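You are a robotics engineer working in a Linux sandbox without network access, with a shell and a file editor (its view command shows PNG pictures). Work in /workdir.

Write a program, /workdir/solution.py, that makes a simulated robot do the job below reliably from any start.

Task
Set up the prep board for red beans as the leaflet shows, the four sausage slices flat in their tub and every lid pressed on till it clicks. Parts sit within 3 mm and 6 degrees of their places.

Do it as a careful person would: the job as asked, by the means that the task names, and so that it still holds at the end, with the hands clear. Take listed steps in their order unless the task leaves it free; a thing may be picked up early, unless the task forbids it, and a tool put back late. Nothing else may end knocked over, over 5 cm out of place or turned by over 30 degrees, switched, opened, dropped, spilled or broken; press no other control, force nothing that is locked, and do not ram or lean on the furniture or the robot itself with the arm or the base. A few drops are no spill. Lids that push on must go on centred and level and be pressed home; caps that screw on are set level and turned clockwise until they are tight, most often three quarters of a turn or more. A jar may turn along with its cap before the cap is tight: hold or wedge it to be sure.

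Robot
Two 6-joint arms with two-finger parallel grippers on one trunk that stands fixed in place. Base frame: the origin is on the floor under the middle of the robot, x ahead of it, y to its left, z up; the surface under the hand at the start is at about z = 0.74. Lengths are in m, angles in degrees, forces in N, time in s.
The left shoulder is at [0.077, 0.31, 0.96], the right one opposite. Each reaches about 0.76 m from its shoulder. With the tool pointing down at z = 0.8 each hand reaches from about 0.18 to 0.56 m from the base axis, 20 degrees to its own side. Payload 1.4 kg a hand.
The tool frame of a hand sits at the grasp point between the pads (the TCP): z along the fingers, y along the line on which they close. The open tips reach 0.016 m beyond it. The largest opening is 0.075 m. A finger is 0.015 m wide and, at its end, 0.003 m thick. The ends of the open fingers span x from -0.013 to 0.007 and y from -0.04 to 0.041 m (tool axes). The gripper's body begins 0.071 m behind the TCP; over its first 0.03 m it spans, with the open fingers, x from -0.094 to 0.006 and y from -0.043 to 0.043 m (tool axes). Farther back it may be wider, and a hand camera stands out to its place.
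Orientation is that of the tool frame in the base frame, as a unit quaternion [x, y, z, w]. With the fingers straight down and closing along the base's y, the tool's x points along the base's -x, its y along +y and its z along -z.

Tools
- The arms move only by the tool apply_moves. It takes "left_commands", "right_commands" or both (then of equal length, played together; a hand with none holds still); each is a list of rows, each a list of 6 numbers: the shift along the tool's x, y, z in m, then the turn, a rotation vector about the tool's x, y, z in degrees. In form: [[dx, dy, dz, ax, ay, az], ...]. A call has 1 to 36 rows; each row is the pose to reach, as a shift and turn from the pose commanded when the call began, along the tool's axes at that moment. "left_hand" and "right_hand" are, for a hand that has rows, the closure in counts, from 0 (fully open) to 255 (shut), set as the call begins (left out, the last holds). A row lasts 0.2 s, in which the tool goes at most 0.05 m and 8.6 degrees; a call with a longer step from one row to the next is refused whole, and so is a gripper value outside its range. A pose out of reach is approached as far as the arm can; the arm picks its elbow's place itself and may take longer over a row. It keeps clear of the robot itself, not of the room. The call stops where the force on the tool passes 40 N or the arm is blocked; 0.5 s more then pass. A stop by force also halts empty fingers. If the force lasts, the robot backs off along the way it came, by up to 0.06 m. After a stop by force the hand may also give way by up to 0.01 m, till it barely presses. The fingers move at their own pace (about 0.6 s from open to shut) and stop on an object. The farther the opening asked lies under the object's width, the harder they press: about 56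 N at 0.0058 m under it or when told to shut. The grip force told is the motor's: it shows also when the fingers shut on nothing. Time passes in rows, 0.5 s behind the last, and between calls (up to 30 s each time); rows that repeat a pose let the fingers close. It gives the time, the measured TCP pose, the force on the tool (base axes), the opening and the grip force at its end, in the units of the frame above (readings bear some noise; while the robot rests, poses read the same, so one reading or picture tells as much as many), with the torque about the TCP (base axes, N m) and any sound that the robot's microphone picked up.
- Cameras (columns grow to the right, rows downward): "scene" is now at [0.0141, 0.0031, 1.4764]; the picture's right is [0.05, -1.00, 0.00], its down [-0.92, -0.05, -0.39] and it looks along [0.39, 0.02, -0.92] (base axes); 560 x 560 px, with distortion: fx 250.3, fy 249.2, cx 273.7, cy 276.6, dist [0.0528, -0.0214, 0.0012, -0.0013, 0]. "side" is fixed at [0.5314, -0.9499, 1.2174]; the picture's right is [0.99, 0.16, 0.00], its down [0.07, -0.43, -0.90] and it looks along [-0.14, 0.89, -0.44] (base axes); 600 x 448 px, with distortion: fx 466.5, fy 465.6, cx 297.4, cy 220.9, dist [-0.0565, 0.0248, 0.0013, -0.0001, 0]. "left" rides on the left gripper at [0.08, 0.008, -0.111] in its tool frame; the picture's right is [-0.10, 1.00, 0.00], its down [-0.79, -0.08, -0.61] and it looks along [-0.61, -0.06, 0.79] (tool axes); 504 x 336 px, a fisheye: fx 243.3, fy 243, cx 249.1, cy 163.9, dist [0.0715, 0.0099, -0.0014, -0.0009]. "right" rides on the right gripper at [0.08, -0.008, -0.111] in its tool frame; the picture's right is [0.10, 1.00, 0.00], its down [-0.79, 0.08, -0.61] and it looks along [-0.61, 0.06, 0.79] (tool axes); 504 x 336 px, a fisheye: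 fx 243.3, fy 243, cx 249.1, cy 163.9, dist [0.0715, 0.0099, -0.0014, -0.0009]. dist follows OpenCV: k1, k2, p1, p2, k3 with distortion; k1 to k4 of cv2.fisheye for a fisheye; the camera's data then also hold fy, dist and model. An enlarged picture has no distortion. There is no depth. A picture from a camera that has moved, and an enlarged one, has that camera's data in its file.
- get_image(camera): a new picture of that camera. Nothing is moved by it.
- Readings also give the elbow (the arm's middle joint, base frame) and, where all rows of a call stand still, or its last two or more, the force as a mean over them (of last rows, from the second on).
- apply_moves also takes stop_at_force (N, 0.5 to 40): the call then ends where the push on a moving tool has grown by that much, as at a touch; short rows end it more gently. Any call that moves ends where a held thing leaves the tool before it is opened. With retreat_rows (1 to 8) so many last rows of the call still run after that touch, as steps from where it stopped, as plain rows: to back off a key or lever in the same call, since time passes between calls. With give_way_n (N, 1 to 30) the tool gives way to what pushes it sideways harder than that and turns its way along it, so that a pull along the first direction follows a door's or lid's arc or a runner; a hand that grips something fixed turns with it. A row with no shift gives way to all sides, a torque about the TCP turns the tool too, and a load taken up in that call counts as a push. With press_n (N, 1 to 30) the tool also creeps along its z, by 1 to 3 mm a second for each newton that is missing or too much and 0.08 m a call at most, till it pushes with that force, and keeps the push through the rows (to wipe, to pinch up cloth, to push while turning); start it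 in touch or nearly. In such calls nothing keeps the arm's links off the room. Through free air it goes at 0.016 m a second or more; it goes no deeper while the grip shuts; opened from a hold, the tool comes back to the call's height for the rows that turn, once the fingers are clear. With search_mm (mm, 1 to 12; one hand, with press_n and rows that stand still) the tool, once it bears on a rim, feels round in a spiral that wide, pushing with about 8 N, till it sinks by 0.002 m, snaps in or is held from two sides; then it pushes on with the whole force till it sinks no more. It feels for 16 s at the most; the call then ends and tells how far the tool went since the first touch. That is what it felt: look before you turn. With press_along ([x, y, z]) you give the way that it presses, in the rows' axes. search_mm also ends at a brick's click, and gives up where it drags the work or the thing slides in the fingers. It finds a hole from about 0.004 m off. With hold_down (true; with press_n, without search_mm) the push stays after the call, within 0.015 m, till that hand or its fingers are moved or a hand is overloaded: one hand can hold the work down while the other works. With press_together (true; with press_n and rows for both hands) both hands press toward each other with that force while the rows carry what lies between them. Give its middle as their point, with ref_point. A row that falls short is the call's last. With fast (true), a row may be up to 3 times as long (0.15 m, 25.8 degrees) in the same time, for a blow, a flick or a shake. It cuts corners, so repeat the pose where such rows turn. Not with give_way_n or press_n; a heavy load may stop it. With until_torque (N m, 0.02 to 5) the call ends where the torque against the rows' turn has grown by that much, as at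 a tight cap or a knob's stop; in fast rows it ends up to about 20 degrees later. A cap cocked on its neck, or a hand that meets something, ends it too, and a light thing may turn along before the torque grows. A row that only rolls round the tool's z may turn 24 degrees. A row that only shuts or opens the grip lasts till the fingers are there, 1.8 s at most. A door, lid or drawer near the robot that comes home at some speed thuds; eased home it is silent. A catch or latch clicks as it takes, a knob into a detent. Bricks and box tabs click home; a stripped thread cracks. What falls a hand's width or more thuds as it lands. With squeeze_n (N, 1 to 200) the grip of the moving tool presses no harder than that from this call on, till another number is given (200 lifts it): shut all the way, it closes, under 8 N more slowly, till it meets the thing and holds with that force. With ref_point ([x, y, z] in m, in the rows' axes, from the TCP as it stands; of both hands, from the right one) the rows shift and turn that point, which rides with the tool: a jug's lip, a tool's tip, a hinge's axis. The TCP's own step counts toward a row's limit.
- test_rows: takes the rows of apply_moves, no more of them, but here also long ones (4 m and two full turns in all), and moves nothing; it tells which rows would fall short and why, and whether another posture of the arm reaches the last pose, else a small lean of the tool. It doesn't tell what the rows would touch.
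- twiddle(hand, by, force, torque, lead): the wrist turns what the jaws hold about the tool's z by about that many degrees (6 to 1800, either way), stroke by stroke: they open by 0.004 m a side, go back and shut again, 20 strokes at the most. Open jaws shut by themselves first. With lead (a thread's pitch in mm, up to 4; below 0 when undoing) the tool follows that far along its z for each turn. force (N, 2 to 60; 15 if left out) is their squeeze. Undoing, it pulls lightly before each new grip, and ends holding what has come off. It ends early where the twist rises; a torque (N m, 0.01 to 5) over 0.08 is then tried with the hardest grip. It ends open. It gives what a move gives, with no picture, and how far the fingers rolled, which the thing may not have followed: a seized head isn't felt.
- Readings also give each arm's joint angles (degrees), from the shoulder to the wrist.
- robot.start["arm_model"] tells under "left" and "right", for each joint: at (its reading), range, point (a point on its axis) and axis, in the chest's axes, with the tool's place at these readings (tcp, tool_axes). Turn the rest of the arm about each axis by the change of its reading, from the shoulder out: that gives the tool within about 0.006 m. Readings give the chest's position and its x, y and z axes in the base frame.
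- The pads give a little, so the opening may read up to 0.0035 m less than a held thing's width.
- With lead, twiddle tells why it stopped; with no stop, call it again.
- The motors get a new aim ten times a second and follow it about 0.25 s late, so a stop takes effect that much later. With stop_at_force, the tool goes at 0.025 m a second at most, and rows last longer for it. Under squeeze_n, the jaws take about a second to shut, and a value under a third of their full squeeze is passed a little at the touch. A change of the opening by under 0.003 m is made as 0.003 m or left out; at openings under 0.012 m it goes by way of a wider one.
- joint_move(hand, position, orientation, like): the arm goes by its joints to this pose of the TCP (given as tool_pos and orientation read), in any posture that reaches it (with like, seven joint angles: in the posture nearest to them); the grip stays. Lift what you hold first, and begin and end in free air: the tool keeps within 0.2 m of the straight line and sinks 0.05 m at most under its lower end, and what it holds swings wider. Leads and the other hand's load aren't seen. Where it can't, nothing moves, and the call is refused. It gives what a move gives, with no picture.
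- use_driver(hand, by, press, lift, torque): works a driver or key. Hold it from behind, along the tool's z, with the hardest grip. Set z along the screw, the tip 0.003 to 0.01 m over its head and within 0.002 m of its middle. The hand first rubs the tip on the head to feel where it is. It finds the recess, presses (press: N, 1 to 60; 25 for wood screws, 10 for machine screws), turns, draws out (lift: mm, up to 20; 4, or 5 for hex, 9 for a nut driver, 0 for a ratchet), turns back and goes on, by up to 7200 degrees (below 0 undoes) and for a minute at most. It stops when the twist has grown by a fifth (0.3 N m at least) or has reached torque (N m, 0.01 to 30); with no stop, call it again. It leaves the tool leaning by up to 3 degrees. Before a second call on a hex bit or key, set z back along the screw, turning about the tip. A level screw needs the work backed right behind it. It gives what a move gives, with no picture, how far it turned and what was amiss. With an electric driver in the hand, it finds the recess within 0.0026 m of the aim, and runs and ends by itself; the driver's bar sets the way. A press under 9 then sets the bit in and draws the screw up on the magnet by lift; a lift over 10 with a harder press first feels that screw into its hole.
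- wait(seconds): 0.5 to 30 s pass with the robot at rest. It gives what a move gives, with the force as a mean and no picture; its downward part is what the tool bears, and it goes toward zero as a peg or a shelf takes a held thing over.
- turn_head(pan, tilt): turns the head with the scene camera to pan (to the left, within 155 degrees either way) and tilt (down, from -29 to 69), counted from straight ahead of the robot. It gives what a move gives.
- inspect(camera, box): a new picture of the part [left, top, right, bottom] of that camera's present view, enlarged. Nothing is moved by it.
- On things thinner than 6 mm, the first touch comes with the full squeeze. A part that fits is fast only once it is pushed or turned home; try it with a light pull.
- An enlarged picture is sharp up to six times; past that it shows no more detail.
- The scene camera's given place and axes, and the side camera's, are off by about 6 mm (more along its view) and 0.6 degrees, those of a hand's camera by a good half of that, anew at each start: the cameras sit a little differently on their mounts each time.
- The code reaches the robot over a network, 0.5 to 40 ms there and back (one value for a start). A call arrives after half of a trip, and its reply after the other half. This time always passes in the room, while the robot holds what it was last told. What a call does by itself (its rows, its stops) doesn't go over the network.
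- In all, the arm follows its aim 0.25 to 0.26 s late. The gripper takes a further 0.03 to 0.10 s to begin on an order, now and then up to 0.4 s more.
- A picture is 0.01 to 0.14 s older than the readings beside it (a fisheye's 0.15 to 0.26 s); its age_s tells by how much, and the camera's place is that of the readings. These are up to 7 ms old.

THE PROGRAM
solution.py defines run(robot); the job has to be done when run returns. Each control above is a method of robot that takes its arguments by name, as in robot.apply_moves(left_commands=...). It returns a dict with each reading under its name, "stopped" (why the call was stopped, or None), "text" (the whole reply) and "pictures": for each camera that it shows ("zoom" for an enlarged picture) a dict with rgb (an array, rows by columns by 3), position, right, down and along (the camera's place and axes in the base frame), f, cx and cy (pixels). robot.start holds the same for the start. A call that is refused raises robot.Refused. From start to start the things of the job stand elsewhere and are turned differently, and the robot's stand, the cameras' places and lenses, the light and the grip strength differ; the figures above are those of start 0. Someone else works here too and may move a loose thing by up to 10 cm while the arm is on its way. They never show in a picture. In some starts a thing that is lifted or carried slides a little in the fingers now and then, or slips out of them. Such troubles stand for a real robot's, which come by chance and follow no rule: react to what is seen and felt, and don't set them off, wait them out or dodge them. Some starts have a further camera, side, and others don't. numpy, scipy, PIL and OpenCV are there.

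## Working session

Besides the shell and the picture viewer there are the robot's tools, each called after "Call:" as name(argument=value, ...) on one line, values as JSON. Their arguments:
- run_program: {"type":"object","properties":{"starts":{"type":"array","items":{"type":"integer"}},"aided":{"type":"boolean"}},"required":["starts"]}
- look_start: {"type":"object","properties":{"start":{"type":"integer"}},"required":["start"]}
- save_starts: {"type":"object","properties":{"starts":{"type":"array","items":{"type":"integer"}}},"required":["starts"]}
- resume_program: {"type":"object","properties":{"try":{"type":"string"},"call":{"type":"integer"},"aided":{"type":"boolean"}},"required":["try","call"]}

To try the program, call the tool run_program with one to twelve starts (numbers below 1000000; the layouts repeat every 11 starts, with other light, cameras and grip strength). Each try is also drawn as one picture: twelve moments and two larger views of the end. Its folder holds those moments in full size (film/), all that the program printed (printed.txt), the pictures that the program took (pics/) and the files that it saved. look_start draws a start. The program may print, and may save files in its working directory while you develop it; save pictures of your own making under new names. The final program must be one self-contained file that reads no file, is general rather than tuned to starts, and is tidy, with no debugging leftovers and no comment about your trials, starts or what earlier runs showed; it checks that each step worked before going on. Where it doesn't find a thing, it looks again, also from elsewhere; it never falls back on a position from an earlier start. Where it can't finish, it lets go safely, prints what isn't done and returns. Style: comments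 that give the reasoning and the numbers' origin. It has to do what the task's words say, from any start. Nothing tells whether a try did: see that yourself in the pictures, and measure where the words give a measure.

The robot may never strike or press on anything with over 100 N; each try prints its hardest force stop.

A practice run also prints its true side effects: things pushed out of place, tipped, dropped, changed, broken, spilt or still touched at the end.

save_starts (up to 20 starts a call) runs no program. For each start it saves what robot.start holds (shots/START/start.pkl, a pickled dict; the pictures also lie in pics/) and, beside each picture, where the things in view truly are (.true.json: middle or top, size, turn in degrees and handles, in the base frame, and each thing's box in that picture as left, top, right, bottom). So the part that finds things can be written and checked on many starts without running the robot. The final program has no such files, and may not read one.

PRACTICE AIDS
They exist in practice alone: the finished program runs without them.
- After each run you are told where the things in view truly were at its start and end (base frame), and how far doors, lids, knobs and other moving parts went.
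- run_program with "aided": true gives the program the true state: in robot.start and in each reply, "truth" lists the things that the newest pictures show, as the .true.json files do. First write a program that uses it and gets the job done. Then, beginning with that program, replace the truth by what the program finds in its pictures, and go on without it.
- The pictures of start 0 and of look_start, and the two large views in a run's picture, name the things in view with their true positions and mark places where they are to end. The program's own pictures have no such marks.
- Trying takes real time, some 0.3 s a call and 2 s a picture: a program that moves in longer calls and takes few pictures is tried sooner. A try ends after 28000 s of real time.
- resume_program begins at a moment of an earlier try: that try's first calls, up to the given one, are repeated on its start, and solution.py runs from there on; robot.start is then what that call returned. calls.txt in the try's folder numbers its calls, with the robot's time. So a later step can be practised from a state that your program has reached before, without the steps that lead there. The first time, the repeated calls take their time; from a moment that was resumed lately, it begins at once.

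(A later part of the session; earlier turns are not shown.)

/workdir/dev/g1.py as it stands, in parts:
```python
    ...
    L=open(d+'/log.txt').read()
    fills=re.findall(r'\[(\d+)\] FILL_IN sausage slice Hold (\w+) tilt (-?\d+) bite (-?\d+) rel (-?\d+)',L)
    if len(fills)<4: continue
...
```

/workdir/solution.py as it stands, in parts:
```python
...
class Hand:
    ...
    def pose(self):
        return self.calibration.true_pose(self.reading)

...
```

```bash
cd /workdir/dev; cp final_046.py ../solution.py
for d in 73 71; do echo == $d; grep -E "PEEK|NUDGE " ../runs/051_start$d/log.txt | sed -E 's/sausage slice Hold //; s/ at \[.*//; s/ eye.*//; s/, /,/g; s/\[[^]]*\] \[\[/[[/' | cut -c1-150 | head -24; done; grep -n "def examine" -A10 ../src/s7_job.py; grep -n "def centre\|def peek\|def nudge\|def plan_shift\|def plan_nudge\|def drawn_along\|def see_stack\|def find_slice" ../src/*.py
```

```text
== 73
[94] PEEK 1 [[-3.4,0.4]] true [[-3,1]] tub-seat [-0.2,0.3]
[115] PEEK 2 [[-3.4,0.4],[0.2,-1.2]] true [[-3,1],[0,-1]] tub-seat [-0.2,0.4]
[119] NUDGE [-5.2,3.5] right tilt 29 bite 2 rel 2
[141] PEEK 2 [[-4.1,3.0],[-0.5,1.4]] true [[-5,2],[-1,1]] tub-seat [-0.5,0.3]
[145] NUDGE [-4.5,0.9] right tilt 29 bite 2 rel 2
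[167] PEEK 2 [[-4.4,3.4],[-1.0,1.9]] true [[-4,3],[-1,2]] tub-seat [-0.5,0.3]
[171] NUDGE [-4.0,0.4] right tilt 29 bite 2 rel 2
[192] PEEK 2 [[-4.0,3.7],[-0.9,2.5]] true [[-4,3],[-1,3]] tub-seat [-0.4,0.3]
[197] NUDGE [-4.1,-0.2] right tilt 29 bite 2 rel 2
[220] PEEK 2 [[-3.7,4.1],[-1.0,3.3]] true [[-4,3],[-1,3]] tub-seat [-0.4,0.3]
[224] NUDGE [2.3,-3.7] right tilt 29 bite 2 rel 2
[244] PEEK 2 [[-2.0,3.8],[0.8,3.0]] true [[-2,3],[1,3]] tub-seat [-0.4,-0.5]
[248] NUDGE [0.6,-3.4] right tilt 29 bite 2 rel 2
[269] PEEK 2 [[-2.0,2.6],[0.8,1.8]] true [[-2,1],[1,1]] tub-seat [-0.2,-0.4]
[273] NUDGE [0.6,-2.2] right tilt 29 bite 2 rel 2
[291] PEEK 2 [[-1.0,1.6],[1.7,0.8]] true [[-2,1],[1,0]] tub-seat [-0.1,-0.5]
[312] PEEK 3 [[-1.0,1.6],[1.7,0.8],[0.3,0.1]] true [[-2,1],[1,0],[0,0]] tub-seat [-0.1,-0.4]
[332] PEEK 4 [[-1.0,1.6],[1.7,0.8],[0.4,-0.1],[-0.5,2.6]] true [[-2,1],[1,0],[0,0],[-1,2]] tub-seat [-0.0,-0.5]
[336] NUDGE [-0.4,-1.4] right tilt 10 bite -2 rel 2
[352] PEEK 4 [[-0.6,1.1],[2.1,0.3],[1.0,-0.5],[-0.1,2.0]] true [[-2,1],[1,0],[0,0],[-1,2]] tub-seat [-0.1,-0.3]
[356] NUDGE [-0.8,-0.9] right tilt 10 bite -2 rel 2
[369] PEEK 4 [[-1.0,0.7],[1.8,-0.2],[0.9,-0.2],[-0.5,1.6]] true [[-2,1],[1,0],[0,0],[-1,2]] tub-seat [-0.0,-0.4]
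== 71
[97] PEEK 1 [[0.4,1.1]] true [[0,1]] tub-seat [0.4,-0.2]
[137] PEEK 2 [[0.4,1.1],[-3.4,0.5]] true [[0,1],[-4,0]] tub-seat [0.4,-0.2]
[142] NUDGE [7.0,-0.0] left tilt 29 bite 2 rel -9
[163] PEEK 2 [[2.7,0.3],[-1.1,-0.4]] true [[3,0],[-1,-1]] tub-seat [0.6,-0.1]
[167] NUDGE [6.6,0.9] left tilt 29 bite 2 rel -9
[186] PEEK 2 [[5.5,0.1],[1.9,-0.5]] true [[5,-1],[2,-1]] tub-seat [0.6,-0.3]
[190] NUDGE [3.6,1.0] left tilt 29 bite 2 rel 1
[211] PEEK 2 [[0.9,6.0],[2.5,-0.6]] true [[5,0],[2,-1]] tub-seat [0.5,-0.2]
[215] NUDGE [-3.9,5.8] left tilt 29 bite 2 rel 1
[240] PEEK 2 [[-0.1,5.5],[1.5,1.0]] true [[4,1],[1,1]] tub-seat [-0.0,0.5]
[244] NUDGE [-0.7,-3.2] left tilt 29 bite 2 rel -9
[260] PEEK 2 [[0.8,5.9],[2.5,0.4]] true [[5,0],[2,0]] tub-seat [0.3,0.4]
[264] NUDGE [-1.6,-3.2] left tilt 29 bite 2 rel -9
[278] PEEK 2 [[0.9,5.9],[2.6,-0.5]] true [[5,0],[2,0]] tub-seat [0.4,0.2]
[282] NUDGE [-1.8,-2.7] left tilt 29 bite 2 rel -9
[300] PEEK 2 [[0.9,5.9],[2.8,-1.5]] true [[5,-1],[3,-2]] tub-seat [0.5,-0.0]
[304] NUDGE [-1.8,-2.2] left tilt 29 bite 2 rel -9
[318] PEEK 2 [[1.0,5.8],[2.6,-2.0]] true [[5,-1],[2,-2]] tub-seat [0.4,-0.0]
[322] NUDGE [-1.8,-1.9] left tilt 29 bite 2 rel -9
[334] PEEK 2 [[1.0,6.0],[2.9,-2.1]] true [[5,-2],[3,-3]] tub-seat [0.5,-0.2]
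[338] NUDGE [-1.9,-2.0] left tilt 29 bite 2 rel -9
[357] PEEK 2 [[1.1,5.4],[2.5,-2.8]] true [[4,-1],[2,-2]] tub-seat [0.4,0.2]
[361] NUDGE [-1.8,-1.3] left tilt 29 bite 2 rel -9
[381] PEEK 2 [[1.3,5.8],[2.4,-3.2]] true [[4,-2],[2,-3]] tub-seat [-0.2,-0.2]
137:    def examine(self, part):
138-        """Brings an empty hand over a part that is in its place, and fits the part to its view.
139-
140-        Returns the stance, with the fingertips on the part, and the share of its outline that agrees."""
141-        scene = self.scene
142-        room = Room(scene, [part, scene.host(part)] + scene.slices)
143-        options = by_cost(Stance(hand, Hold(part, tilt, 0.0, 0.0), part.pose.p, room, -2 * part.radius)
144-                          for hand in self.hands for tilt in TILTS if tilt > 0)
145-        if not options:
146-            raise Trouble(f'no hand gets at the {part}')
147-        stance = self.stance = min(options, key=lambda option: option.cost + 0.3 * (option.hand is not self.out))
../src/s1_geom.py:106:    def nudged(self, step):
../src/s4_find.py:268:def find_slice(view, tub, level, above=()):
../src/s4_find.py:288:def drawn_along(stack, shift):
../src/s4_find.py:406:    def see_stack(self, view):
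../src/s5_plan.py:547:def plan_shift(stack, may_square):
../src/s5_plan.py:561:def plan_nudge(hands, scene, part, at_hand):
../src/s6_hand.py:179:    def nudge(self, start, shift, force):
../src/s7_job.py:165:    def peek(self):
../src/s7_job.py:300:    def centre(self, part):
```

```bash
cd /workdir; ls; ls src dev | head -150; wc -l src/s*.py; md5sum solution.py dev/final_046.py
```

```text
dev
k0.py
pics
runs
shots
solution.py
src
src_bak1
src_bak2
src_bak3
src_bak4
src_bak5
src_bak6
src_bak7
start0
dev:
a.out
a1.py
a10.py
a11.py
a12.py
a13.py
a14.py
a15.py
a16.py
a17.py
a18.py
a19.py
a2.py
a20.py
a21.py
a22.py
a23.py
a24.py
a25.py
a26.py
a27.py
a28.py
a3.py
a4.py
a5.py
a6.py
a7.py
a8.py
a9.py
b.out
b1.py
b2.py
b3.py
b4.pkl
b4.py
b5.py
b6.py
b7.py
base0.py
c.out
c1.py
c2.py
c3.py
c4.py
cal3.pkl
d.out
ds.sh
e1.py
e2.py
e3.py
e4.py
e5.py
e6.py
e7.py
ed.py
ex.pkl
f1.py
f1a.out
f1b.out
final_041.py
final_046.py
fs.sh
g1.py
g2.py
g3.py
g4.py
g5.py
g6.py
held.pkl
hooks.py
k0.out
k1.out
k1.py
k2.py
k2a.out
k2b.out
k3.py
k3a.out
k4.py
k7.txt
km4.txt
l1.py
l2.py
l3.py
l4.py
l5.py
l6.py
l7.py
l8.py
lay.pkl
lay0.pkl
lib.py
mk.sh
mont.py
o0.txt
o1.txt
rect.npy
rep.py
rng.sh
sm.py
t1.out
t1.py
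t2.py
t3.pkl
t3.py
tidy.py
x0.py
x1.py
x10.py
x11.py
x12.py
x13.py
x14.py
x15.py
x16.py
x17.py
x2.py
x3.py
x4.py
x5.py
x6.py
x7.py
x8.py
x9.py

src:
s1_geom.py
s2_vision.py
s3_arm.py
s4_find.py
s5_plan.py
s6_hand.py
s7_job.py
   121 src/s1_geom.py
   546 src/s2_vision.py
   210 src/s3_arm.py
   497 src/s4_find.py
   607 src/s5_plan.py
   322 src/s6_hand.py
   553 src/s7_job.py
  2856 total
c57c4eaa79da446b6573f0d2b5886876  solution.py
c57c4eaa79da446b6573f0d2b5886876  dev/final_046.py
```

```bash
cd /workdir; cat src/s1*.py src/s2*.py
```

```text
"""Sets up the prep board for red beans in the leaflet's order: the tubs into their
recesses, the sausage slices into the red tub, the lids on, then the jars.

The head camera maps the table by fitting the things' known outlines to its pictures.
The arms are some millimetres and degrees from where they are read, so each hand finds
its own pose by fitting the same outlines to its own camera's pictures, and looks again
just before it takes or leaves anything. One move is planned at a time, from the table as
it was last seen, so that a part that has been moved or dropped is simply taken up anew.

Lengths are in m, angles in rad, forces in N, and poses in the base frame unless stated.
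"""

import collections
import contextlib
import copy
import functools
import itertools
import math

import cv2
import numpy as np
from scipy import ndimage
from scipy.spatial.transform import Rotation

# ---------------------------------------------------------------------------
# Geometry
# ---------------------------------------------------------------------------

DEG = math.pi / 180
UP = np.array([0.0, 0.0, 1.0])
TABLE_Z = 0.74


def rot_x(a):
    c, s = math.cos(a), math.sin(a)
    return np.array([[1, 0, 0], [0, c, -s], [0, s, c]])


def rot_y(a):
    c, s = math.cos(a), math.sin(a)
    return np.array([[c, 0, s], [0, 1, 0], [-s, 0, c]])


def rot_z(a):
    c, s = math.cos(a), math.sin(a)
    return np.array([[c, -s, 0], [s, c, 0], [0, 0, 1]])


def rot(vector):
    return cv2.Rodrigues(np.asarray(vector, float))[0]


def rotvec(matrix):
    return Rotation.from_matrix(matrix).as_rotvec()


def norm(v):
    return np.linalg.norm(v, axis=-1)


def unit(v):
    return v / (norm(v)[..., None] + 1e-12)


def at_most(v, length):
    return unit(v) * min(norm(v), length)


def wrap(angle):
    return (angle + math.pi) % (2 * math.pi) - math.pi


def direction(v):
    """Where a vector points, seen from above."""
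    return math.atan2(v[1], v[0])


def swing(a, b):
    """The shortest rotation that turns the unit vector a into b."""
    axis = np.cross(a, b)
    return rot(unit(axis) * math.atan2(norm(axis), a @ b))


class Pose:
    """A frame: its origin p and its axes, the columns of R."""

    def __init__(self, p=(0, 0, 0), R=None):
        self.p = np.array(p, float)
        self.R = np.eye(3) if R is None else np.array(R, float)

    def __matmul__(self, other):
        return Pose(self.p + self.R @ other.p, self.R @ other.R)

    def inverse(self):
        return Pose(-self.R.T @ self.p, self.R.T)

    def world(self, points):
        return np.asarray(points) @ self.R.T + self.p

    def local(self, points):
        return (np.asarray(points) - self.p) @ self.R

    def shifted(self, shift):
        return Pose(self.p + shift, self.R)

    def nudged(self, step):
        """Shifted by step[:3] and turned about its origin by step[3:], in the outer axes."""
        return Pose(self.p + step[:3], rot(step[3:]) @ self.R)

    def step_to(self, other):
        return np.r_[other.p - self.p, rotvec(other.R @ self.R.T)]

    def toward(self, other, share):
        return self.nudged(self.step_to(other) * share)

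    @property
    def lean(self):
        """The angle between its z axis and the vertical."""
        return math.acos(min(1.0, max(-1.0, self.R[2, 2])))


# ---------------------------------------------------------------------------
# Pictures
# ---------------------------------------------------------------------------

# A tone is a log colour on three axes: brightness, red against green, yellow
# against blue. Exposure and colour cast cancel in the difference of two tones.
TONE_AXES = np.array([[0.3, 0.3, 0.3], [0.71, -0.71, 0], [0.41, 0.41, -0.82]], np.float32)
# Each surface's tone less the table's, on top and on an upright side, as measured in pictures.
TONES = {name: np.array(pair) for name, pair in {
    'table': ((0, 0, 0), (0, 0, 0)),
    'wood': ((0.13, 0.16, 0.44), (-0.6, 0.17, 0.45)),
    'recess': ((-0.1, 0.2, 0.49), (-0.55, 0.25, 0.6)),
    'red': ((-0.5, 0.95, 0.65), (-0.9, 0.9, 0.6)),
    'green': ((-0.55, -0.55, 0.33), (-1.0, -0.47, 0.25)),
    'yellow': ((-0.07, 0.12, 1.2), (-0.48, 0.17, 1.0)),
    'white': ((0.42, 0.04, 0.07), (0.05, 0.03, 0.07)),
    'orange': ((-0.36, 0.55, 1.12), (-0.66, 0.5, 0.85)),
    'black': ((-0.93, 0.02, 0.01), (-1.0, 0.07, 0.13)),
    'brown': ((-0.43, 0.28, 0.57), (-0.75, 0.18, 0.45)),
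    'meat': ((0.17, 0.21, 0.19), (-0.85, 0.45, 0.4)),
}.items()}
DARKER = np.array([-0.6, 0, 0])  # inside a tub
FACING_UP = np.array([0.3, 0, 0])  # what a part's side gains, and its end loses, when it lies


def tone(rgb):
    return np.log(rgb + 12) @ TONE_AXES.T


class View:
    """One picture with its lens and the pose of its camera."""

    def __init__(self, picture, pose=None):
        self.rgb = np.ascontiguousarray(picture['rgb'])
        self.size = np.array(self.rgb.shape[1::-1])
        self.focal = np.array([picture['f'], picture.get('fy', picture['f'])])
        self.centre = np.array([picture['cx'], picture['cy']])
        self.model = picture.get('model')
        self.dist = picture.get('dist')
        axes = np.array([picture['right'], picture['down'], picture['along']]).T
        self.stated = Pose(picture['position'], Rotation.from_matrix(axes).as_matrix())
        self.pose = pose or self.stated
        self.smooth = cv2.GaussianBlur(self.rgb.astype(np.float32), (0, 0), 0.7)
        self.tones = tone(self.smooth)
        self.usable = np.ones(self.rgb.shape[:2], np.float32)
        # What an edge counts for if its contrast is not the expected one.
        self.leniency = 0.0

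    def project(self, points):
        c = self.pose.local(points)
        if self.model == 'fisheye':
            r = norm(c[..., :2]) + 1e-12
            t = np.arctan2(r, c[..., 2])
            bent = t * (1 + sum(k * t ** (2 * i + 2) for i, k in enumerate(self.dist)))
            xy = c[..., :2] * (np.where(t < 1.5, bent, 3.0) / r)[..., None]
        else:
            xy = c[..., :2] / np.maximum(c[..., 2:], 1e-3)
            if self.model == 'radial':
                k1, k2, p1, p2, k3 = self.dist
                x, y = xy[..., 0], xy[..., 1]
                r2 = np.minimum(x * x + y * y, 2.5)
                gain = 1 + k1 * r2 + k2 * r2 ** 2 + k3 * r2 ** 3
                xy = np.stack([x * gain + 2 * p1 * x * y + p2 * (r2 + 2 * x * x),
                               y * gain + p1 * (r2 + 2 * y * y) + 2 * p2 * x * y], -1)
        return xy * self.focal + self.centre

    def sample(self, image, pixels):
        """Values of an image of this picture's size at pixels; zero outside of it."""
        flat = np.clip(pixels, -1e4, 1e4).reshape(-1, 2).astype(np.float32)
        count = len(flat)
        # cv2.remap takes its points as rows of limited length.
        grid = np.zeros((count // 1024 + 1, 1024, 2), np.float32)
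        grid.reshape(-1, 2)[:count] = flat
        values = cv2.remap(image, grid, None, cv2.INTER_LINEAR, borderValue=0)
        return values.reshape(-1, *image.shape[2:])[:count].reshape(
            *pixels.shape[:-1], *image.shape[2:])

    def hide(self, points, margin):
        """Leaves the convex hull of these points, and margin pixels round it, unused."""
        pixels = np.clip(self.project(points), -3000, 3000).astype(np.int32)
        hull = cv2.convexHull(pixels)
        cv2.fillConvexPoly(self.usable, hull, 0)
        cv2.polylines(self.usable, [hull], True, 0, max(1, int(2 * margin)))


# ---------------------------------------------------------------------------
# The things and their outlines
# ---------------------------------------------------------------------------

class Edges:
    """Points on outlines, each with its tangent, its outward normal and the
    tones on its inner and outer side (NaN: whatever lies behind)."""

    def __init__(self, points, tangents, normals, inner, outer=None):
        shape = np.shape(points)
        self.points = np.array(points, float)
        self.tangents = np.broadcast_to(tangents, shape).astype(float)
        self.normals = np.broadcast_to(normals, shape).astype(float)
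        self.inner = np.broadcast_to(inner, shape).astype(float)
        self.outer = np.broadcast_to(np.nan if outer is None else outer, shape).astype(float)

    def fields(self):
        return self.points, self.tangents, self.normals, self.inner, self.outer

    def __getitem__(self, keep):
        return Edges(*(f[keep] for f in self.fields()))

    def placed(self, pose):
        return Edges(pose.world(self.points), self.tangents @ pose.R.T,
                     self.normals @ pose.R.T, self.inner, self.outer)

    @staticmethod
    def join(parts):
        return Edges(*(np.concatenate(f) for f in zip(*(p.fields() for p in parts))))


def ring(count):
    """Unit radials and tangents round the z axis."""
    a = (np.arange(count) + 0.5) * 2 * math.pi / count
    radial = np.c_[np.cos(a), np.sin(a), np.zeros(count)]
    return radial, np.cross(UP, radial)


def line(a, b, count, trim=0.06):
    share = np.linspace(trim, 1 - trim, count)[:, None]
    return np.asarray(a) * (1 - share) + np.asarray(b) * share


def slab(origin, direction, low, high):
    """The stretch of origin + t * direction that lies between low and high."""
    direction = np.where(np.abs(direction) < 1e-12, 1e-12, direction)
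    a, b = (low - origin) / direction, (high - origin) / direction
    return np.minimum(a, b), np.maximum(a, b)


# Radius, height and the radius of the rounded edges, measured in enlarged pictures.
SHAPES = {
    'tub': (0.0267, 0.060, 0.001), 'jar': (0.0178, 0.056, 0.001),
    'lid': (0.0301, 0.014, 0.0012), 'slice': (0.0188, 0.012, 0.0012),
    'plate': (0.075, 0.010, 0.0),
}
TUB_BORE, TUB_FLOOR = 0.0243, 0.004
# A slice's pale face is ringed by its dark skin. In a stack, each takes up a little more than its height.
SLICE_FACE, SLICE_PITCH = 0.0178, 0.0126
SLICE_PLAY = TUB_BORE - SHAPES['slice'][0]
PLATE_FLOOR = 0.004
RAISED_Z = TABLE_Z + 0.0065  # between the plate's floor and a recess's
# How far a lid reaches down over its tub's rim, lying loose and pressed home.
LID_RESTING, LID_HOME = 0.0055, 0.008
# A jar's label covers 141 degrees of it, between 21 and 34.5 mm up; its cap begins at 42 mm.
LABEL_ARC, LABEL_RADIUS, CAP_FROM = 141, 0.0188, 0.042


class Part:
    """A round thing. Its pose is that of the middle of its underside."""

    def __init__(self, kind, colour, pose):
        self.kind, self.colour, self.pose = kind, colour, pose
        self.radius, self.height, self.rounding = SHAPES[kind]
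        self.doubt = None
        self.mishaps = collections.Counter()  # by the hand's side and tilt
        self.label = np.zeros(360)  # for each degree round a jar: seen labelled (1) or bare (-1)
        self.label_looks = []  # the headings with which the label has been looked for where it stands
        self.unsure = False  # whether a hand has yet to make out how it lies
        self.mirages = []  # where the head has seen it and a hand has not

    def __str__(self):
        return 'sausage slice' if self.kind == 'slice' else f'{self.colour} {self.kind}'

    @property
    def top_tone(self):
        return TONES[self.colour][0] - FACING_UP * math.sin(self.pose.lean)

    @property
    def side_tone(self):
        return TONES[self.colour][1] + FACING_UP * math.sin(self.pose.lean)

    @property
    def top(self):
        return self.pose.world([0, 0, self.height])

    @property
    def middle(self):
        return self.pose.world([0, 0, self.height / 2])

    @property
    def rise(self):
        """How far its middle is over its lowest point."""
        return self.radius * math.sin(self.pose.lean) + self.height / 2 * abs(math.cos(self.pose.lean))

    @property
    def spot(self):
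        """The point under its middle on whatever it rests on."""
        return self.middle - UP * self.rise

    @property
    def fallen(self):
        return self.pose.lean > 16 * DEG

    @property
    def astray(self):
        """Whether it is anything but upright on the table or the plate."""
        return self.fallen or self.spot[2] > RAISED_Z

    def posed(self, spot, axes):
        """Its pose when it rests on a spot with these axes."""
        return Pose(spot - Part(self.kind, self.colour, Pose(R=axes)).spot, axes)

    def resting(self, spot, axes):
        """Its pose when it stands or lies on a spot, with about these axes."""
        axis = axes[:, 2]
        level = unit(axis * ((0, 0, 1) if abs(axis[2]) > 0.7 else (1, 1, 0)))
        return self.posed(spot, swing(axis, level) @ axes)

    def flipped(self):
        """Its pose with the ends swapped."""
        return Pose(self.top, self.pose.R @ rot_x(math.pi))

    def label_middles(self):
        """Where the middle of a jar's label may point, in its own axes, for all that has been seen."""
        score = ndimage.uniform_filter1d(self.label, LABEL_ARC, mode='wrap') * LABEL_ARC
        return ring(360)[0][score > score.max() - 1.5]

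    def doubt_label(self, trust):
        """It has been moved, so that what was seen of its label counts for less."""
        self.label *= trust
        self.label_looks = []

    @property
    def label_known(self):
        middles = self.label_middles()
        return (middles @ middles.T).min() > math.cos(8 * DEG)

    def hull(self, grow=0.0):
        radial = ring(20)[0] * (self.radius + grow)
        return self.pose.world(np.r_[radial - grow * UP, radial + (self.height + grow) * UP])

    def crossing(self, starts, directions, grow=0.0):
        """Where the lines starts + t * directions enter and leave it."""
        o, d = self.pose.local(starts), directions @ self.pose.R
        a = (d[:, :2] ** 2).sum(1) + 1e-12
        b = (o[:, :2] * d[:, :2]).sum(1)
        disc = b * b - a * ((o[:, :2] ** 2).sum(1) - (self.radius + grow) ** 2)
        root = np.sqrt(np.maximum(disc, 0))
        low, high = slab(o[:, 2], d[:, 2], -grow, self.height + grow)
        enter, leave = np.maximum((-b - root) / a, low), np.minimum((-b + root) / a, high)
        return enter, np.where(disc > 0, leave, enter - 1)

    def edges(self, eye):
        e = self.pose.local(eye)
        radial, tangent = ring(48)
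        if self.kind == 'plate':
            return Edges(radial * self.radius + UP * self.height, tangent, radial, self.top_tone).placed(self.pose)
        facing = radial @ e > self.radius
        reach, parts = norm(e[:2]), []
        for z, outward in ((self.height, 1), (0.0, -1)):
            # A rounded edge is a torus: its outline lies beside its core,
            # square to the line of sight.
            core = radial * (self.radius - self.rounding) + UP * (z - outward * self.rounding)
            normal = unit(np.cross(tangent, e - core))
            normal *= np.sign(((radial + outward * UP) * normal).sum(1))[:, None]
            end_seen = outward * (e[2] - z) > 0
            top_seen = end_seen and outward > 0
            rim = Edges(core + normal * self.rounding, tangent, normal, self.top_tone if top_seen else self.side_tone)
            parts.append(rim[facing != end_seen])
            if top_seen and self.kind == 'jar' and e[2] - z < 0.3 * reach:
                # At a grazing angle the cap shines grey, so that its near edge is the clearer one.
                parts.append(rim[facing])
        if reach > self.radius * 1.05:
            for sign in (1, -1):
                side = rot_z(direction(e) + sign * math.acos(self.radius / reach))[:, 0]
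                foot = side * self.radius
                parts.append(Edges(line(foot, foot + UP * self.height, int(self.height / 0.004), 0.15),
                                   UP, side, self.side_tone))
        if e[2] > self.height + 0.01:
            if self.kind == 'tub':
                parts.append(Edges(radial * TUB_BORE + UP * self.height, tangent, radial,
                                   self.top_tone + DARKER, self.top_tone)[radial @ unit(e * (1, 1, 0)) > -0.5])
            if self.kind == 'slice':
                parts.append(Edges(radial * (self.radius - self.rounding) + UP * self.height,
                                   tangent, radial, self.top_tone, self.side_tone)[facing])
        return Edges.join(parts).placed(self.pose)


class Board:
    """The prep board. Its pose is that of the middle of its top face; x runs
    along its rows as the leaflet reads, y from the jars' row to the tubs'.
    The measures come from a rectified picture of it."""

    kind = 'board'
    HALF = np.array([0.165, 0.082])
    THICKNESS = 0.022
    DEPTH = 0.014
    CHAMFER = 0.0015
    COLUMNS = (-0.12, -0.04, 0.04, 0.12)
    # Each row: its y, its recesses' radius, the y of its colour dots, the leaflet's colours.
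    ROWS = {'tub': (0.042, 0.0278, -0.002, ('yellow', 'green', 'white', 'red')),
            'jar': (-0.036, 0.0188, -0.069, ('orange', 'black', 'yellow', 'brown'))}
    DOT_OFFSET, DOT_RADIUS = -0.0295, 0.006

    def __init__(self, pose):
        self.pose = pose
        self.top_tone, self.side_tone = TONES['wood']
        # All else is mapped from it, the arms included.
        self.doubt = on_table(0.0005, 0.1 * DEG)

    def __str__(self):
        return 'prep board'

    @property
    def front(self):
        """The direction from which the leaflet shows it."""
        return direction(-self.pose.R[:, 1])

    def seat(self, part):
        """The middle of the floor of the part's recess."""
        y, _, _, colours = self.ROWS[part.kind]
        return self.pose.world([self.COLUMNS[colours.index(part.colour)], y, -self.DEPTH])

    def crossing(self, starts, directions, grow=0.0):
        low, high = slab(self.pose.local(starts), directions @ self.pose.R,
                         np.r_[-self.HALF, -self.THICKNESS] - grow, np.r_[self.HALF, 0] + grow)
        return low.max(1), high.min(1)

    def edges(self, eye):
        e = self.pose.local(eye)
        parts = []
        corners = [np.r_[self.HALF * s, 0] for s in ((1, 1), (-1, 1), (-1, -1), (1, -1))]
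        for a, b in zip(corners, corners[1:] + corners[:1]):
            along = unit(b - a)
            out = np.cross(along, UP)
            points = line(a, b, int(norm(b - a) / 0.006), 0.02)
            side_shown = (e - a) @ out / e[2]
            if side_shown < -0.03:
                parts.append(Edges(points, along, out, self.top_tone))
            elif side_shown > 0.15:
                parts.append(Edges(points, along, out, self.top_tone, self.side_tone))
                parts.append(Edges(points[::2] - UP * self.THICKNESS, along, out, self.side_tone))
        radial, tangent = ring(32)
        dot_radial, dot_tangent = ring(10)
        for y, radius, dot_y, colours in self.ROWS.values():
            for x, colour in zip(self.COLUMNS, colours):
                centre = np.array([x, y, 0])
                bore = centre + radial * radius - UP * self.CHAMFER
                slope = ((e - bore) * radial).sum(1) / e[2]
                parts.append(Edges(bore, tangent, radial, TONES['recess'][1],
                                   self.top_tone)[slope < -0.15])
                # On the near side the chamfer's lower edge is the outline up to
                # a view of 45 degrees, then its upper edge.
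                near = np.where(slope[:, None] > 1, bore + (radial + UP) * self.CHAMFER, bore)
                parts.append(Edges(near, tangent, radial, TONES['recess'][0],
                                   self.top_tone)[slope > 0.15])
                dot = np.array([x + self.DOT_OFFSET, dot_y, 0]) + dot_radial * self.DOT_RADIUS
                parts.append(Edges(dot, dot_tangent, dot_radial, TONES[colour][0], self.top_tone))
        return Edges.join(parts).placed(self.pose)


def visible_edges(thing, others, eye):
    """The thing's outline without what the others hide, and with what lies behind it."""
    edges = thing.edges(eye)
    to_eye = unit(eye - edges.points)
    keep = np.ones(len(to_eye), bool)
    behind = np.zeros((len(keep), 3))
    nearest = np.full(len(keep), -np.inf)
    for other in others:
        if other is thing:
            continue
        # A thing that stands on another is not hidden by it, hence the shrunk board.
        enter, leave = other.crossing(edges.points, to_eye, -0.001 if other.kind == 'board' else 0.001)
        hit = leave > enter
        hides = hit & (leave > 0.003)
        if other.kind == 'tub':
            exits = other.pose.local(edges.points + leave[:, None] * to_eye)
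            in_mouth = (norm(exits[:, :2]) < TUB_BORE - 0.0005) & (exits[:, 2] > other.height / 2)
            if thing.kind == 'slice':
                hides &= (enter > 0) | ~in_mouth
        keep &= ~hides
        backdrop = hit & (leave > nearest)
        behind[backdrop] = other.top_tone
        if other.kind == 'tub':
            behind[backdrop & in_mouth] += 2 * DARKER
        nearest[backdrop] = leave[backdrop]
    edges.outer = np.where(np.isnan(edges.outer), behind, edges.outer)
    return edges[keep]


# ---------------------------------------------------------------------------
# Fitting outlines to a picture
# ---------------------------------------------------------------------------

class Trace:
    """The outlines of some things as a view should show them."""

    def __init__(self, view, things, others):
        self.view = view
        parts = [visible_edges(t, others, view.pose.p) for t in things]
        edges = Edges.join(parts)
        owner = np.concatenate([np.full(len(p.points), i) for i, p in enumerate(parts)])
        pixels = view.project(edges.points)
        shown = ((pixels > -15) & (pixels < view.size + 15)).all(1)
        edges, self.owner, self.pixels = edges[shown], owner[shown], pixels[shown]
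        self.points = edges.points
        moved = np.stack([view.project(self.points + 1e-4 * axis) for axis in np.eye(3)], -1)
        jacobian = (moved - self.pixels[..., None]) / 1e-4
        along = unit(np.einsum('nij,nj->ni', jacobian, edges.tangents))
        across = along[:, ::-1] * [1, -1]
        outward = np.einsum('ni,nij,nj->n', across, jacobian, edges.normals)
        self.across = across * np.where(outward < 0, -1, 1)[:, None]
        # How far an edge moves across itself in the picture as its point moves in space.
        self.gain = np.einsum('ni,nij->nj', self.across, jacobian)
        # Shadows change the brightness only, so where the hue differs, it counts for little.
        contrast = edges.inner - edges.outer
        self.weights = np.ones_like(contrast)
        self.weights[:, 0] = np.interp(norm(contrast[:, 1:]), (0.2, 0.5), (1.0, 0.3))
        contrast = contrast * self.weights
        # Where both sides are much alike, shading decides which is the brighter.
        self.either_way = norm(contrast) < 0.2
        self.direction = np.where(self.either_way[:, None], (1.0, 0, 0), unit(contrast))
        self.contrast = np.clip(norm(contrast), 0.25, 0.6)

    def best_shift(self, reach):
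        """The shift of all outlines, within reach pixels, that lays them best on the picture."""
        view = self.view
        step = max(1.0, reach / 12)
        tones = cv2.GaussianBlur(view.tones, (0, 0), 0.7 * step)
        grid = np.arange(-12, 13) * reach / 12
        shifts = np.stack(np.meshgrid(grid, grid), -1).reshape(-1, 2)
        pick = slice(None, None, len(self.pixels) // 400 + 1)
        at = self.pixels[pick] + shifts[:, None]
        gap = self.across[pick] * (1.2 * step + 1)
        change = (view.sample(tones, at - gap) - view.sample(tones, at + gap)) * self.weights[pick]
        usable = view.sample(view.usable, at - gap) * view.sample(view.usable, at + gap) > 0.99
        response = (change * self.direction[pick]).sum(-1)
        stray = norm(change - response[..., None] * self.direction[pick])
        response = np.where(self.either_way[pick], 0.7 * np.abs(response), response)
        score = np.clip((response - 0.5 * stray) / self.contrast[pick], 0, 1)
        total = np.where(usable, score, 0.15).sum(1) * (1 - 0.1 * (norm(shifts) / reach) ** 2)
        return shifts[np.argmax(total)]

    def measure(self, reach):
        """For each point: how far out the picture's edge lies (pixels), how
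        clear that edge is (0 to 1), and whether the point is in view at all."""
        view = self.view
        pitch, half = 0.5, 3
        count = int(reach / pitch) + 2 * half
        offsets = np.arange(-count, count + 1) * pitch
        at = self.pixels[:, None] + offsets[:, None] * self.across[:, None]
        usable = view.sample(view.usable, at) > 0.99
        usable = usable[:, :-2 * half] & usable[:, 2 * half:]
        tones, colours = view.sample(view.tones, at), view.sample(view.smooth, at)
        change = (tones[:, :-2 * half] - tones[:, 2 * half:]) * self.weights[:, None]
        offsets = offsets[half:-half]
        response = np.einsum('nkc,nc->nk', change, self.direction)
        stray = norm(change - response[..., None] * self.direction[:, None])
        response = np.where(self.either_way[:, None], np.abs(response), response)
        response = np.maximum(response - 0.3 * stray, view.leniency * norm(change)) * usable / self.contrast[:, None]
        liking = np.sqrt(response) * np.exp(-0.5 * (offsets / (1.2 * reach)) ** 2)
        peak = (response[:, 1:-1] >= response[:, :-2]) & (response[:, 1:-1] >= response[:, 2:])
        liking[:, 1:-1] *= peak
        best = np.argmax(liking[:, half:-half], 1) + half
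        rows = np.arange(len(best))
        # The edge is found in log colour, but placed in plain colour, where blur doesn't shift it.
        window = best[:, None] + np.arange(-half, half + 1)
        slope = (colours[:, :-2 * half] - colours[:, 2 * half:])[rows[:, None], window]
        strength = np.einsum('nkc,nc->nk', slope, unit(slope[:, half]))
        strength = np.maximum(strength - 0.65 * strength.max(1, keepdims=True), 0) + 1e-9
        found = (strength * offsets[window]).sum(1) / strength.sum(1)
        clear = np.clip((response[rows, best] - 0.1) / 0.35, 0, 1) * (liking[rows, best] > 0)
        clear *= usable[rows[:, None], window].all(1)
        return found, clear, usable[:, len(offsets) // 2]


def spread(shift, turn):
    """A pose's covariance from its standard deviations along and about the base axes."""
    sigmas = np.r_[np.broadcast_to(shift, 3), np.broadcast_to(turn, 3)]
    return np.diag(np.maximum(sigmas, 1e-6) ** 2)


def on_table(shift, yaw=0.0):
    return spread((shift, shift, 0), (0, 0, yaw))


FIXED = spread(0, 0)


class Fit:
    """Moves the view's camera and the things till their outlines lie on the picture.

    doubts gives the covariance of each thing's pose, camera_doubt that of the
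    camera's. They start up to reach (an angle) from where they belong. Afterwards
    support tells for each thing the share of its outline in view that lies on an
    edge, and seen the share of it that is in view."""

    def __init__(self, view, doubts, others, camera_doubt=FIXED, reach=1.5 * DEG):
        self.view, self.things, self.others = view, list(doubts), others
        self.movers = [view] + self.things
        self.priors = [m.pose for m in self.movers]
        self.stiffness = [np.linalg.inv(d) for d in [camera_doubt] + list(doubts.values())]
        pixels = reach * view.focal[0]
        if pixels > 7:
            trace = self.trace()
            if len(trace.pixels):
                found = trace.across @ trace.best_shift(pixels)
                self.solve(trace, found, np.ones(len(found)), 20.0)
        for window in (max(6.0, 0.4 * pixels), max(4.0, 0.2 * pixels), 3.0, 2.0, 2.0):
            trace = self.trace()
            found, clear, in_view = trace.measure(window)
            left = self.solve(trace, found, clear, 0.3 * window)
        count = len(self.things)
        on_edge = np.bincount(trace.owner, (clear > 0.2) & (np.abs(left) < 1.2), count)
        shown = np.bincount(trace.owner, in_view, count)
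        self.support = dict(zip(self.things, on_edge / np.maximum(shown, 8)))
        self.seen = {thing: points / len(thing.edges(view.pose.p).points) for thing, points in zip(self.things, shown)}
        self.points_on_edge = int(on_edge.sum())
        self.overall = on_edge.sum() / max(shown.sum(), 1)

    def trace(self):
        return Trace(self.view, self.things, self.others)

    def solve(self, trace, found, clear, tolerance):
        """One robust Gauss-Newton step; returns what is left of each edge's offset."""
        size = 6 * len(self.movers)
        jacobian = np.zeros((len(found), size))
        stiffness, pull = np.zeros((size, size)), np.zeros(size)
        for i, mover in enumerate(self.movers):
            rows, sign = (slice(None), -1) if i == 0 else (trace.owner == i - 1, 1)
            block = slice(6 * i, 6 * i + 6)
            gain = sign * trace.gain[rows]
            jacobian[rows, block] = np.c_[gain, np.cross(trace.points[rows] - mover.pose.p, gain)]
            stiffness[block, block] = self.stiffness[i]
            pull[block] = self.stiffness[i] @ mover.pose.step_to(self.priors[i])
        left = found
        for scale in (2.0, 1.4, 1.0, 1.0):
            # Neighbouring points err together, so each counts as if a whole pixel uncertain.
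            weighted = jacobian.T * (clear / (1 + (left / (scale * tolerance)) ** 2))
            information = weighted @ jacobian + stiffness
            step = np.linalg.solve(information, weighted @ found + pull)
            left = found - jacobian @ step
        for i, mover in enumerate(self.movers):
            mover.pose = mover.pose.nudged(step[6 * i:6 * i + 6])
        covariance = np.linalg.inv(information)
        self.doubt = {m: covariance[6 * i:6 * i + 6, 6 * i:6 * i + 6]
                      for i, m in enumerate(self.movers)}
        return left
```

```bash
cd /workdir; cat src/s3*.py; 
```

```text
# ---------------------------------------------------------------------------
# The arms' build
# ---------------------------------------------------------------------------

SIDES = {'left': 1, 'right': -1}
# Link lengths from robot.start['arm_model'], turned back to the upright pose.
SHOULDER_OFFSET, UPPER_ARM, FOREARM, WRIST = 0.02, 0.264, np.array([-0.06, 0, 0.245]), 0.074
TOOL = np.array([0.044, 0, 0.1663])
# The joints' ranges less their readings' errors, in angles in which both arms are alike.
# The elbow is straight at 14 degrees; short of 26 it would be hard to steer.
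JOINT_LOW = np.array([-142, -82, 26, -80, -79, -108]) * DEG
JOINT_HIGH = np.array([142, 112, 168, 84, 79, 108]) * DEG
# Places to work at are planned within these; on the way and in pressing, there is this much more.
JOINT_SPARE = 3 * DEG
JOINT_AXES = (2, 1, 1, 1, 0, 2)
# N m per rad: a joint's torque over what its reading yields while the tool presses on something.
JOINT_STIFFNESS = np.array([400, 400, 350, 22, 18, 10])
FULL_OPENING = 0.075
TIP = 0.016  # the fingertips reach that far beyond the TCP


def arm_base(side):
    return np.array([0.06, 0.3 * SIDES[side], 0.96])


def arm_frames(side, q):
    """The frames of the six links, each at its joint, and the tool's."""
    steps = (((SHOULDER_OFFSET, 0, 0), rot_y), ((0, 0, UPPER_ARM), rot_y), (FOREARM, rot_y),
             ((0, 0, WRIST), rot_x), ((0, 0, 0), rot_z))
    frames = [Pose(arm_base(side), rot_z(q[0]))]
    for (offset, turn), angle in zip(steps, q[1:]):
        frames.append(frames[-1] @ Pose(offset, turn(angle)))
    return frames + [frames[-1] @ Pose(TOOL)]


def solve_arm(side, tool):
    """The joint angles (elbow up) that give this tool pose; if it is too far, the elbow is straight."""
    wrist = tool.p - tool.R @ TOOL - arm_base(side)
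    heading = math.atan2(wrist[1], wrist[0])
    m = rot_z(-heading) @ tool.R
    pitch = math.atan2(m[0, 2], m[2, 2]) % (2 * math.pi)
    out = math.hypot(wrist[0], wrist[1]) - SHOULDER_OFFSET - WRIST * math.sin(pitch)
    up = wrist[2] - WRIST * math.cos(pitch)
    forearm = math.hypot(FOREARM[0], FOREARM[2])
    cosine = (out * out + up * up - UPPER_ARM ** 2 - forearm ** 2) / (2 * UPPER_ARM * forearm)
    cosine = max(-1.0, min(1.0, cosine))
    bend = math.acos(cosine)
    shoulder = math.atan2(out, up) - math.atan2(forearm * math.sin(bend), UPPER_ARM + forearm * cosine)
    elbow = bend + math.atan2(-FOREARM[0], FOREARM[2])
    return np.array([heading, shoulder, elbow, pitch - shoulder - elbow,
                     -math.asin(max(-1.0, min(1.0, m[1, 2]))), math.atan2(m[1, 0], m[1, 1])])


def tool_axes(heading, tilt):
    """Fingers down and closing level, then tipped by tilt toward heading, away from the camera."""
    return rot_z(heading) @ rot_y(math.pi - tilt)


@functools.cache
def camera_mount(side):
    """The hand camera's nominal pose in the tool frame."""
    s = SIDES[side]
    axes = np.array([[-0.0974 * s, 0.9952, 0], [-0.7871, -0.077 * s, -0.612],
                     [-0.6091, -0.0596 * s, 0.7908]]).T
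    return Pose((0.0803, 0.008 * s, -0.111), Rotation.from_matrix(axes).as_matrix())


# A finger as two convex pieces, by corners (x, thickness, z) in the tool frame.
FINGER_PIECES = (
    ((0.007, 0.003, TIP), (-0.008, 0.003, TIP), (-0.05, 0.012, -0.024),
     (-0.05, 0.021, -0.07), (0.007, 0.021, -0.07), (0.007, 0.021, -0.055)),
    ((-0.05, 0.012, -0.024), (-0.097, 0.021, -0.04), (-0.097, 0.021, -0.056), (-0.05, 0.021, -0.07)),
)


def hide_gripper(view, tool, opening, margin):
    """Masks the hand in its own camera's picture."""
    pieces = [[(x, y, z) for x in (0.009, -0.095) for y in (-0.045, 0.045) for z in (-0.062, -0.09)]]
    for sign in (1, -1):
        for piece in FINGER_PIECES:
            pieces.append([(x, sign * (opening / 2 + dy), z)
                           for x, thickness, z in piece for dy in (0, thickness)])
    for piece in pieces:
        view.hide(tool.world(piece), margin * view.focal[0])


class Fingers:
    """The fingers' outline as their own camera sees it, measured in its pictures:
    the inner face's far edge (x, z) and the front face's outer edge (thickness, z)."""

    kind = 'fingers'
    INNER = ((0.007, 0.0161), (-0.0042, 0.0161), (-0.015, 0.0043), (-0.025, -0.0106))
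    OUTER = ((0.0025, 0.016), (0.00715, -0.0105), (0.0128, -0.024))
    TONE = (-1.1, 0, 0)

    def __init__(self, opening):
        self.pose, self.opening = Pose(), opening

    def edges(self, eye):
        parts = []
        for sign in (1, -1):
            inner = [np.array([x, sign * self.opening / 2, z]) for x, z in self.INNER]
            outer = [np.array([0.007, sign * (self.opening / 2 + t), z]) for t, z in self.OUTER]
            for corners, outward in ((inner, (-0.3, 0, 1)), (outer, (0, sign, 0))):
                for a, b in zip(corners, corners[1:]):
                    parts.append(Edges(line(a, b, 10, 0.12), unit(b - a), outward, self.TONE))
        return Edges.join(parts).placed(self.pose)


def weight_torques(frames):
    """About what torque (N m) the arm's weight puts on its second to fifth joint."""
    masses = ((1.2, (frames[1].p + frames[2].p) / 2), (1.0, (frames[2].p + frames[3].p) / 2),
              (0.45, frames[4].p), (1.0, frames[5].world([0.003, 0, 0.055])))
    torques = []
    for joint, axis in ((1, 1), (2, 1), (3, 1), (4, 0)):
        lever = sum(mass * (centre - frames[joint].p) for mass, centre in masses[joint - 1:])
        torques.append(9.81 * (lever[0] * frames[joint].R[1, axis] - lever[1] * frames[joint].R[0, axis]))
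    return np.array(torques)


class Calibration:
    """Where an arm's hand truly is when it is read at some pose.

    A Kalman filter learns it from the hand camera's views of the things. Its state:
    six joint offsets, four joints' flex under weight (rad per N m), the shift and
    tilt of the arm's base, and a rest that holds only near the last view."""

    OFFSET, FLEX, BASE, REST = slice(0, 6), slice(6, 10), slice(10, 15), slice(15, 21)
    # Offsets of 2.5 degrees a joint add up to the 2 to 6 degrees by which the hand is said to be off.
    SIGMAS = np.r_[[2.5 * DEG] * 6, 0.001, 0.002, 0.01, 0.01, [0.008] * 3, [0.5 * DEG] * 2,
                   [0.0015] * 3, [0.3 * DEG] * 3]

    def __init__(self, side):
        self.side = side
        self.state = np.zeros(len(self.SIGMAS))
        self.doubt = np.diag(self.SIGMAS ** 2)
        self.last_view = Pose()
        self.caution = 0.0  # how much more than foreseen the elbow's and the wrist's ranges fall short

    def nearness(self, tool):
        step = self.last_view.step_to(tool)
        return math.exp(-(norm(step[:3]) / 0.25) ** 2 - (norm(step[3:]) / (60 * DEG)) ** 2)

    def joint_errors(self, q, state):
        return state[self.OFFSET] + np.r_[0, state[self.FLEX] * weight_torques(arm_frames(self.side, q)), 0]

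    def base_error(self, state):
        base = Pose(arm_base(self.side))
        return base.nudged(np.r_[state[self.BASE], 0]) @ base.inverse()

    def true_pose(self, reading, state=None):
        state = self.state if state is None else state
        q = solve_arm(self.side, reading)
        tool = self.base_error(state) @ arm_frames(self.side, q + self.joint_errors(q, state))[-1]
        return tool.nudged(state[self.REST] * self.nearness(tool))

    def joints_for(self, tool):
        """The joint readings at which the hand truly is at this pose."""
        bare = tool.nudged(-self.state[self.REST] * self.nearness(tool))
        q = solve_arm(self.side, self.base_error(self.state).inverse() @ bare)
        return q - self.joint_errors(q, self.state)

    def ranges(self, spare=0.0):
        """The lowest and the highest readings that the joints can be driven to.

        If the hand truly is pitched farther in than it is read, the elbow stalls in
        stretching and the wrist in bending up to two degrees sooner for each degree."""
        sooner = 2 * max(0.0, self.state[1:4].sum()) + self.caution
        return JOINT_LOW - spare + (0, 0, sooner, 0, 0, 0), JOINT_HIGH + spare - (0, 0, 0, sooner, 0, 0)

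    def reaching(self, tool, spare=0.0):
        """The joint readings for a true pose, or None if it is out of reach."""
        q, (low, high) = self.joints_for(tool), self.ranges(spare)
        return q if (q > low).all() and (q < high).all() else None

    def confine(self, q):
        """Joint readings brought into range; for the elbow, the hand is drawn in without turning."""
        low, high = self.ranges(JOINT_SPARE)
        return np.clip(q + max(0.0, low[2] - q[2]) * np.array([0, -0.5, 1, -0.5, 0, 0]), low, high)

    def within_reach(self, tool):
        """A true pose, or where the hand comes to instead if that is out of reach."""
        if self.reaching(tool, JOINT_SPARE) is not None:
            return tool
        return self.true_pose(arm_frames(self.side, self.confine(self.joints_for(tool)))[-1])

    def expect(self, reading, mount):
        """The camera's pose and its covariance for a new view."""
        tool = self.true_pose(reading)
        # Some of the rest is renewed at every view, since repeated views err alike.
        keep = np.ones(len(self.state))
        keep[self.REST] = min(self.nearness(tool), 0.85)
        self.state[self.REST] *= self.nearness(tool)
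        self.doubt = self.doubt * np.outer(keep, keep) + np.diag((1 - keep ** 2) * self.SIGMAS ** 2)
        self.last_view = tool
        self.expected = self.true_pose(reading) @ mount
        self.jacobian = np.array([self.expected.step_to(self.true_pose(reading, self.state + step) @ mount)
                                  for step in 1e-5 * np.eye(len(self.state))]).T / 1e-5
        return self.expected, self.jacobian @ self.doubt @ self.jacobian.T

    def learn(self, reading, mount, camera, camera_doubt):
        """Takes over the pose and covariance that a fit has made of the expected ones."""
        before = self.jacobian @ self.doubt @ self.jacobian.T
        gain = self.doubt @ self.jacobian.T @ np.linalg.inv(before)
        for _ in range(3):
            self.state += gain @ (self.true_pose(reading) @ mount).step_to(camera)
            self.last_view = self.true_pose(reading)
        self.doubt = self.doubt + gain @ (camera_doubt - before) @ gain.T
```

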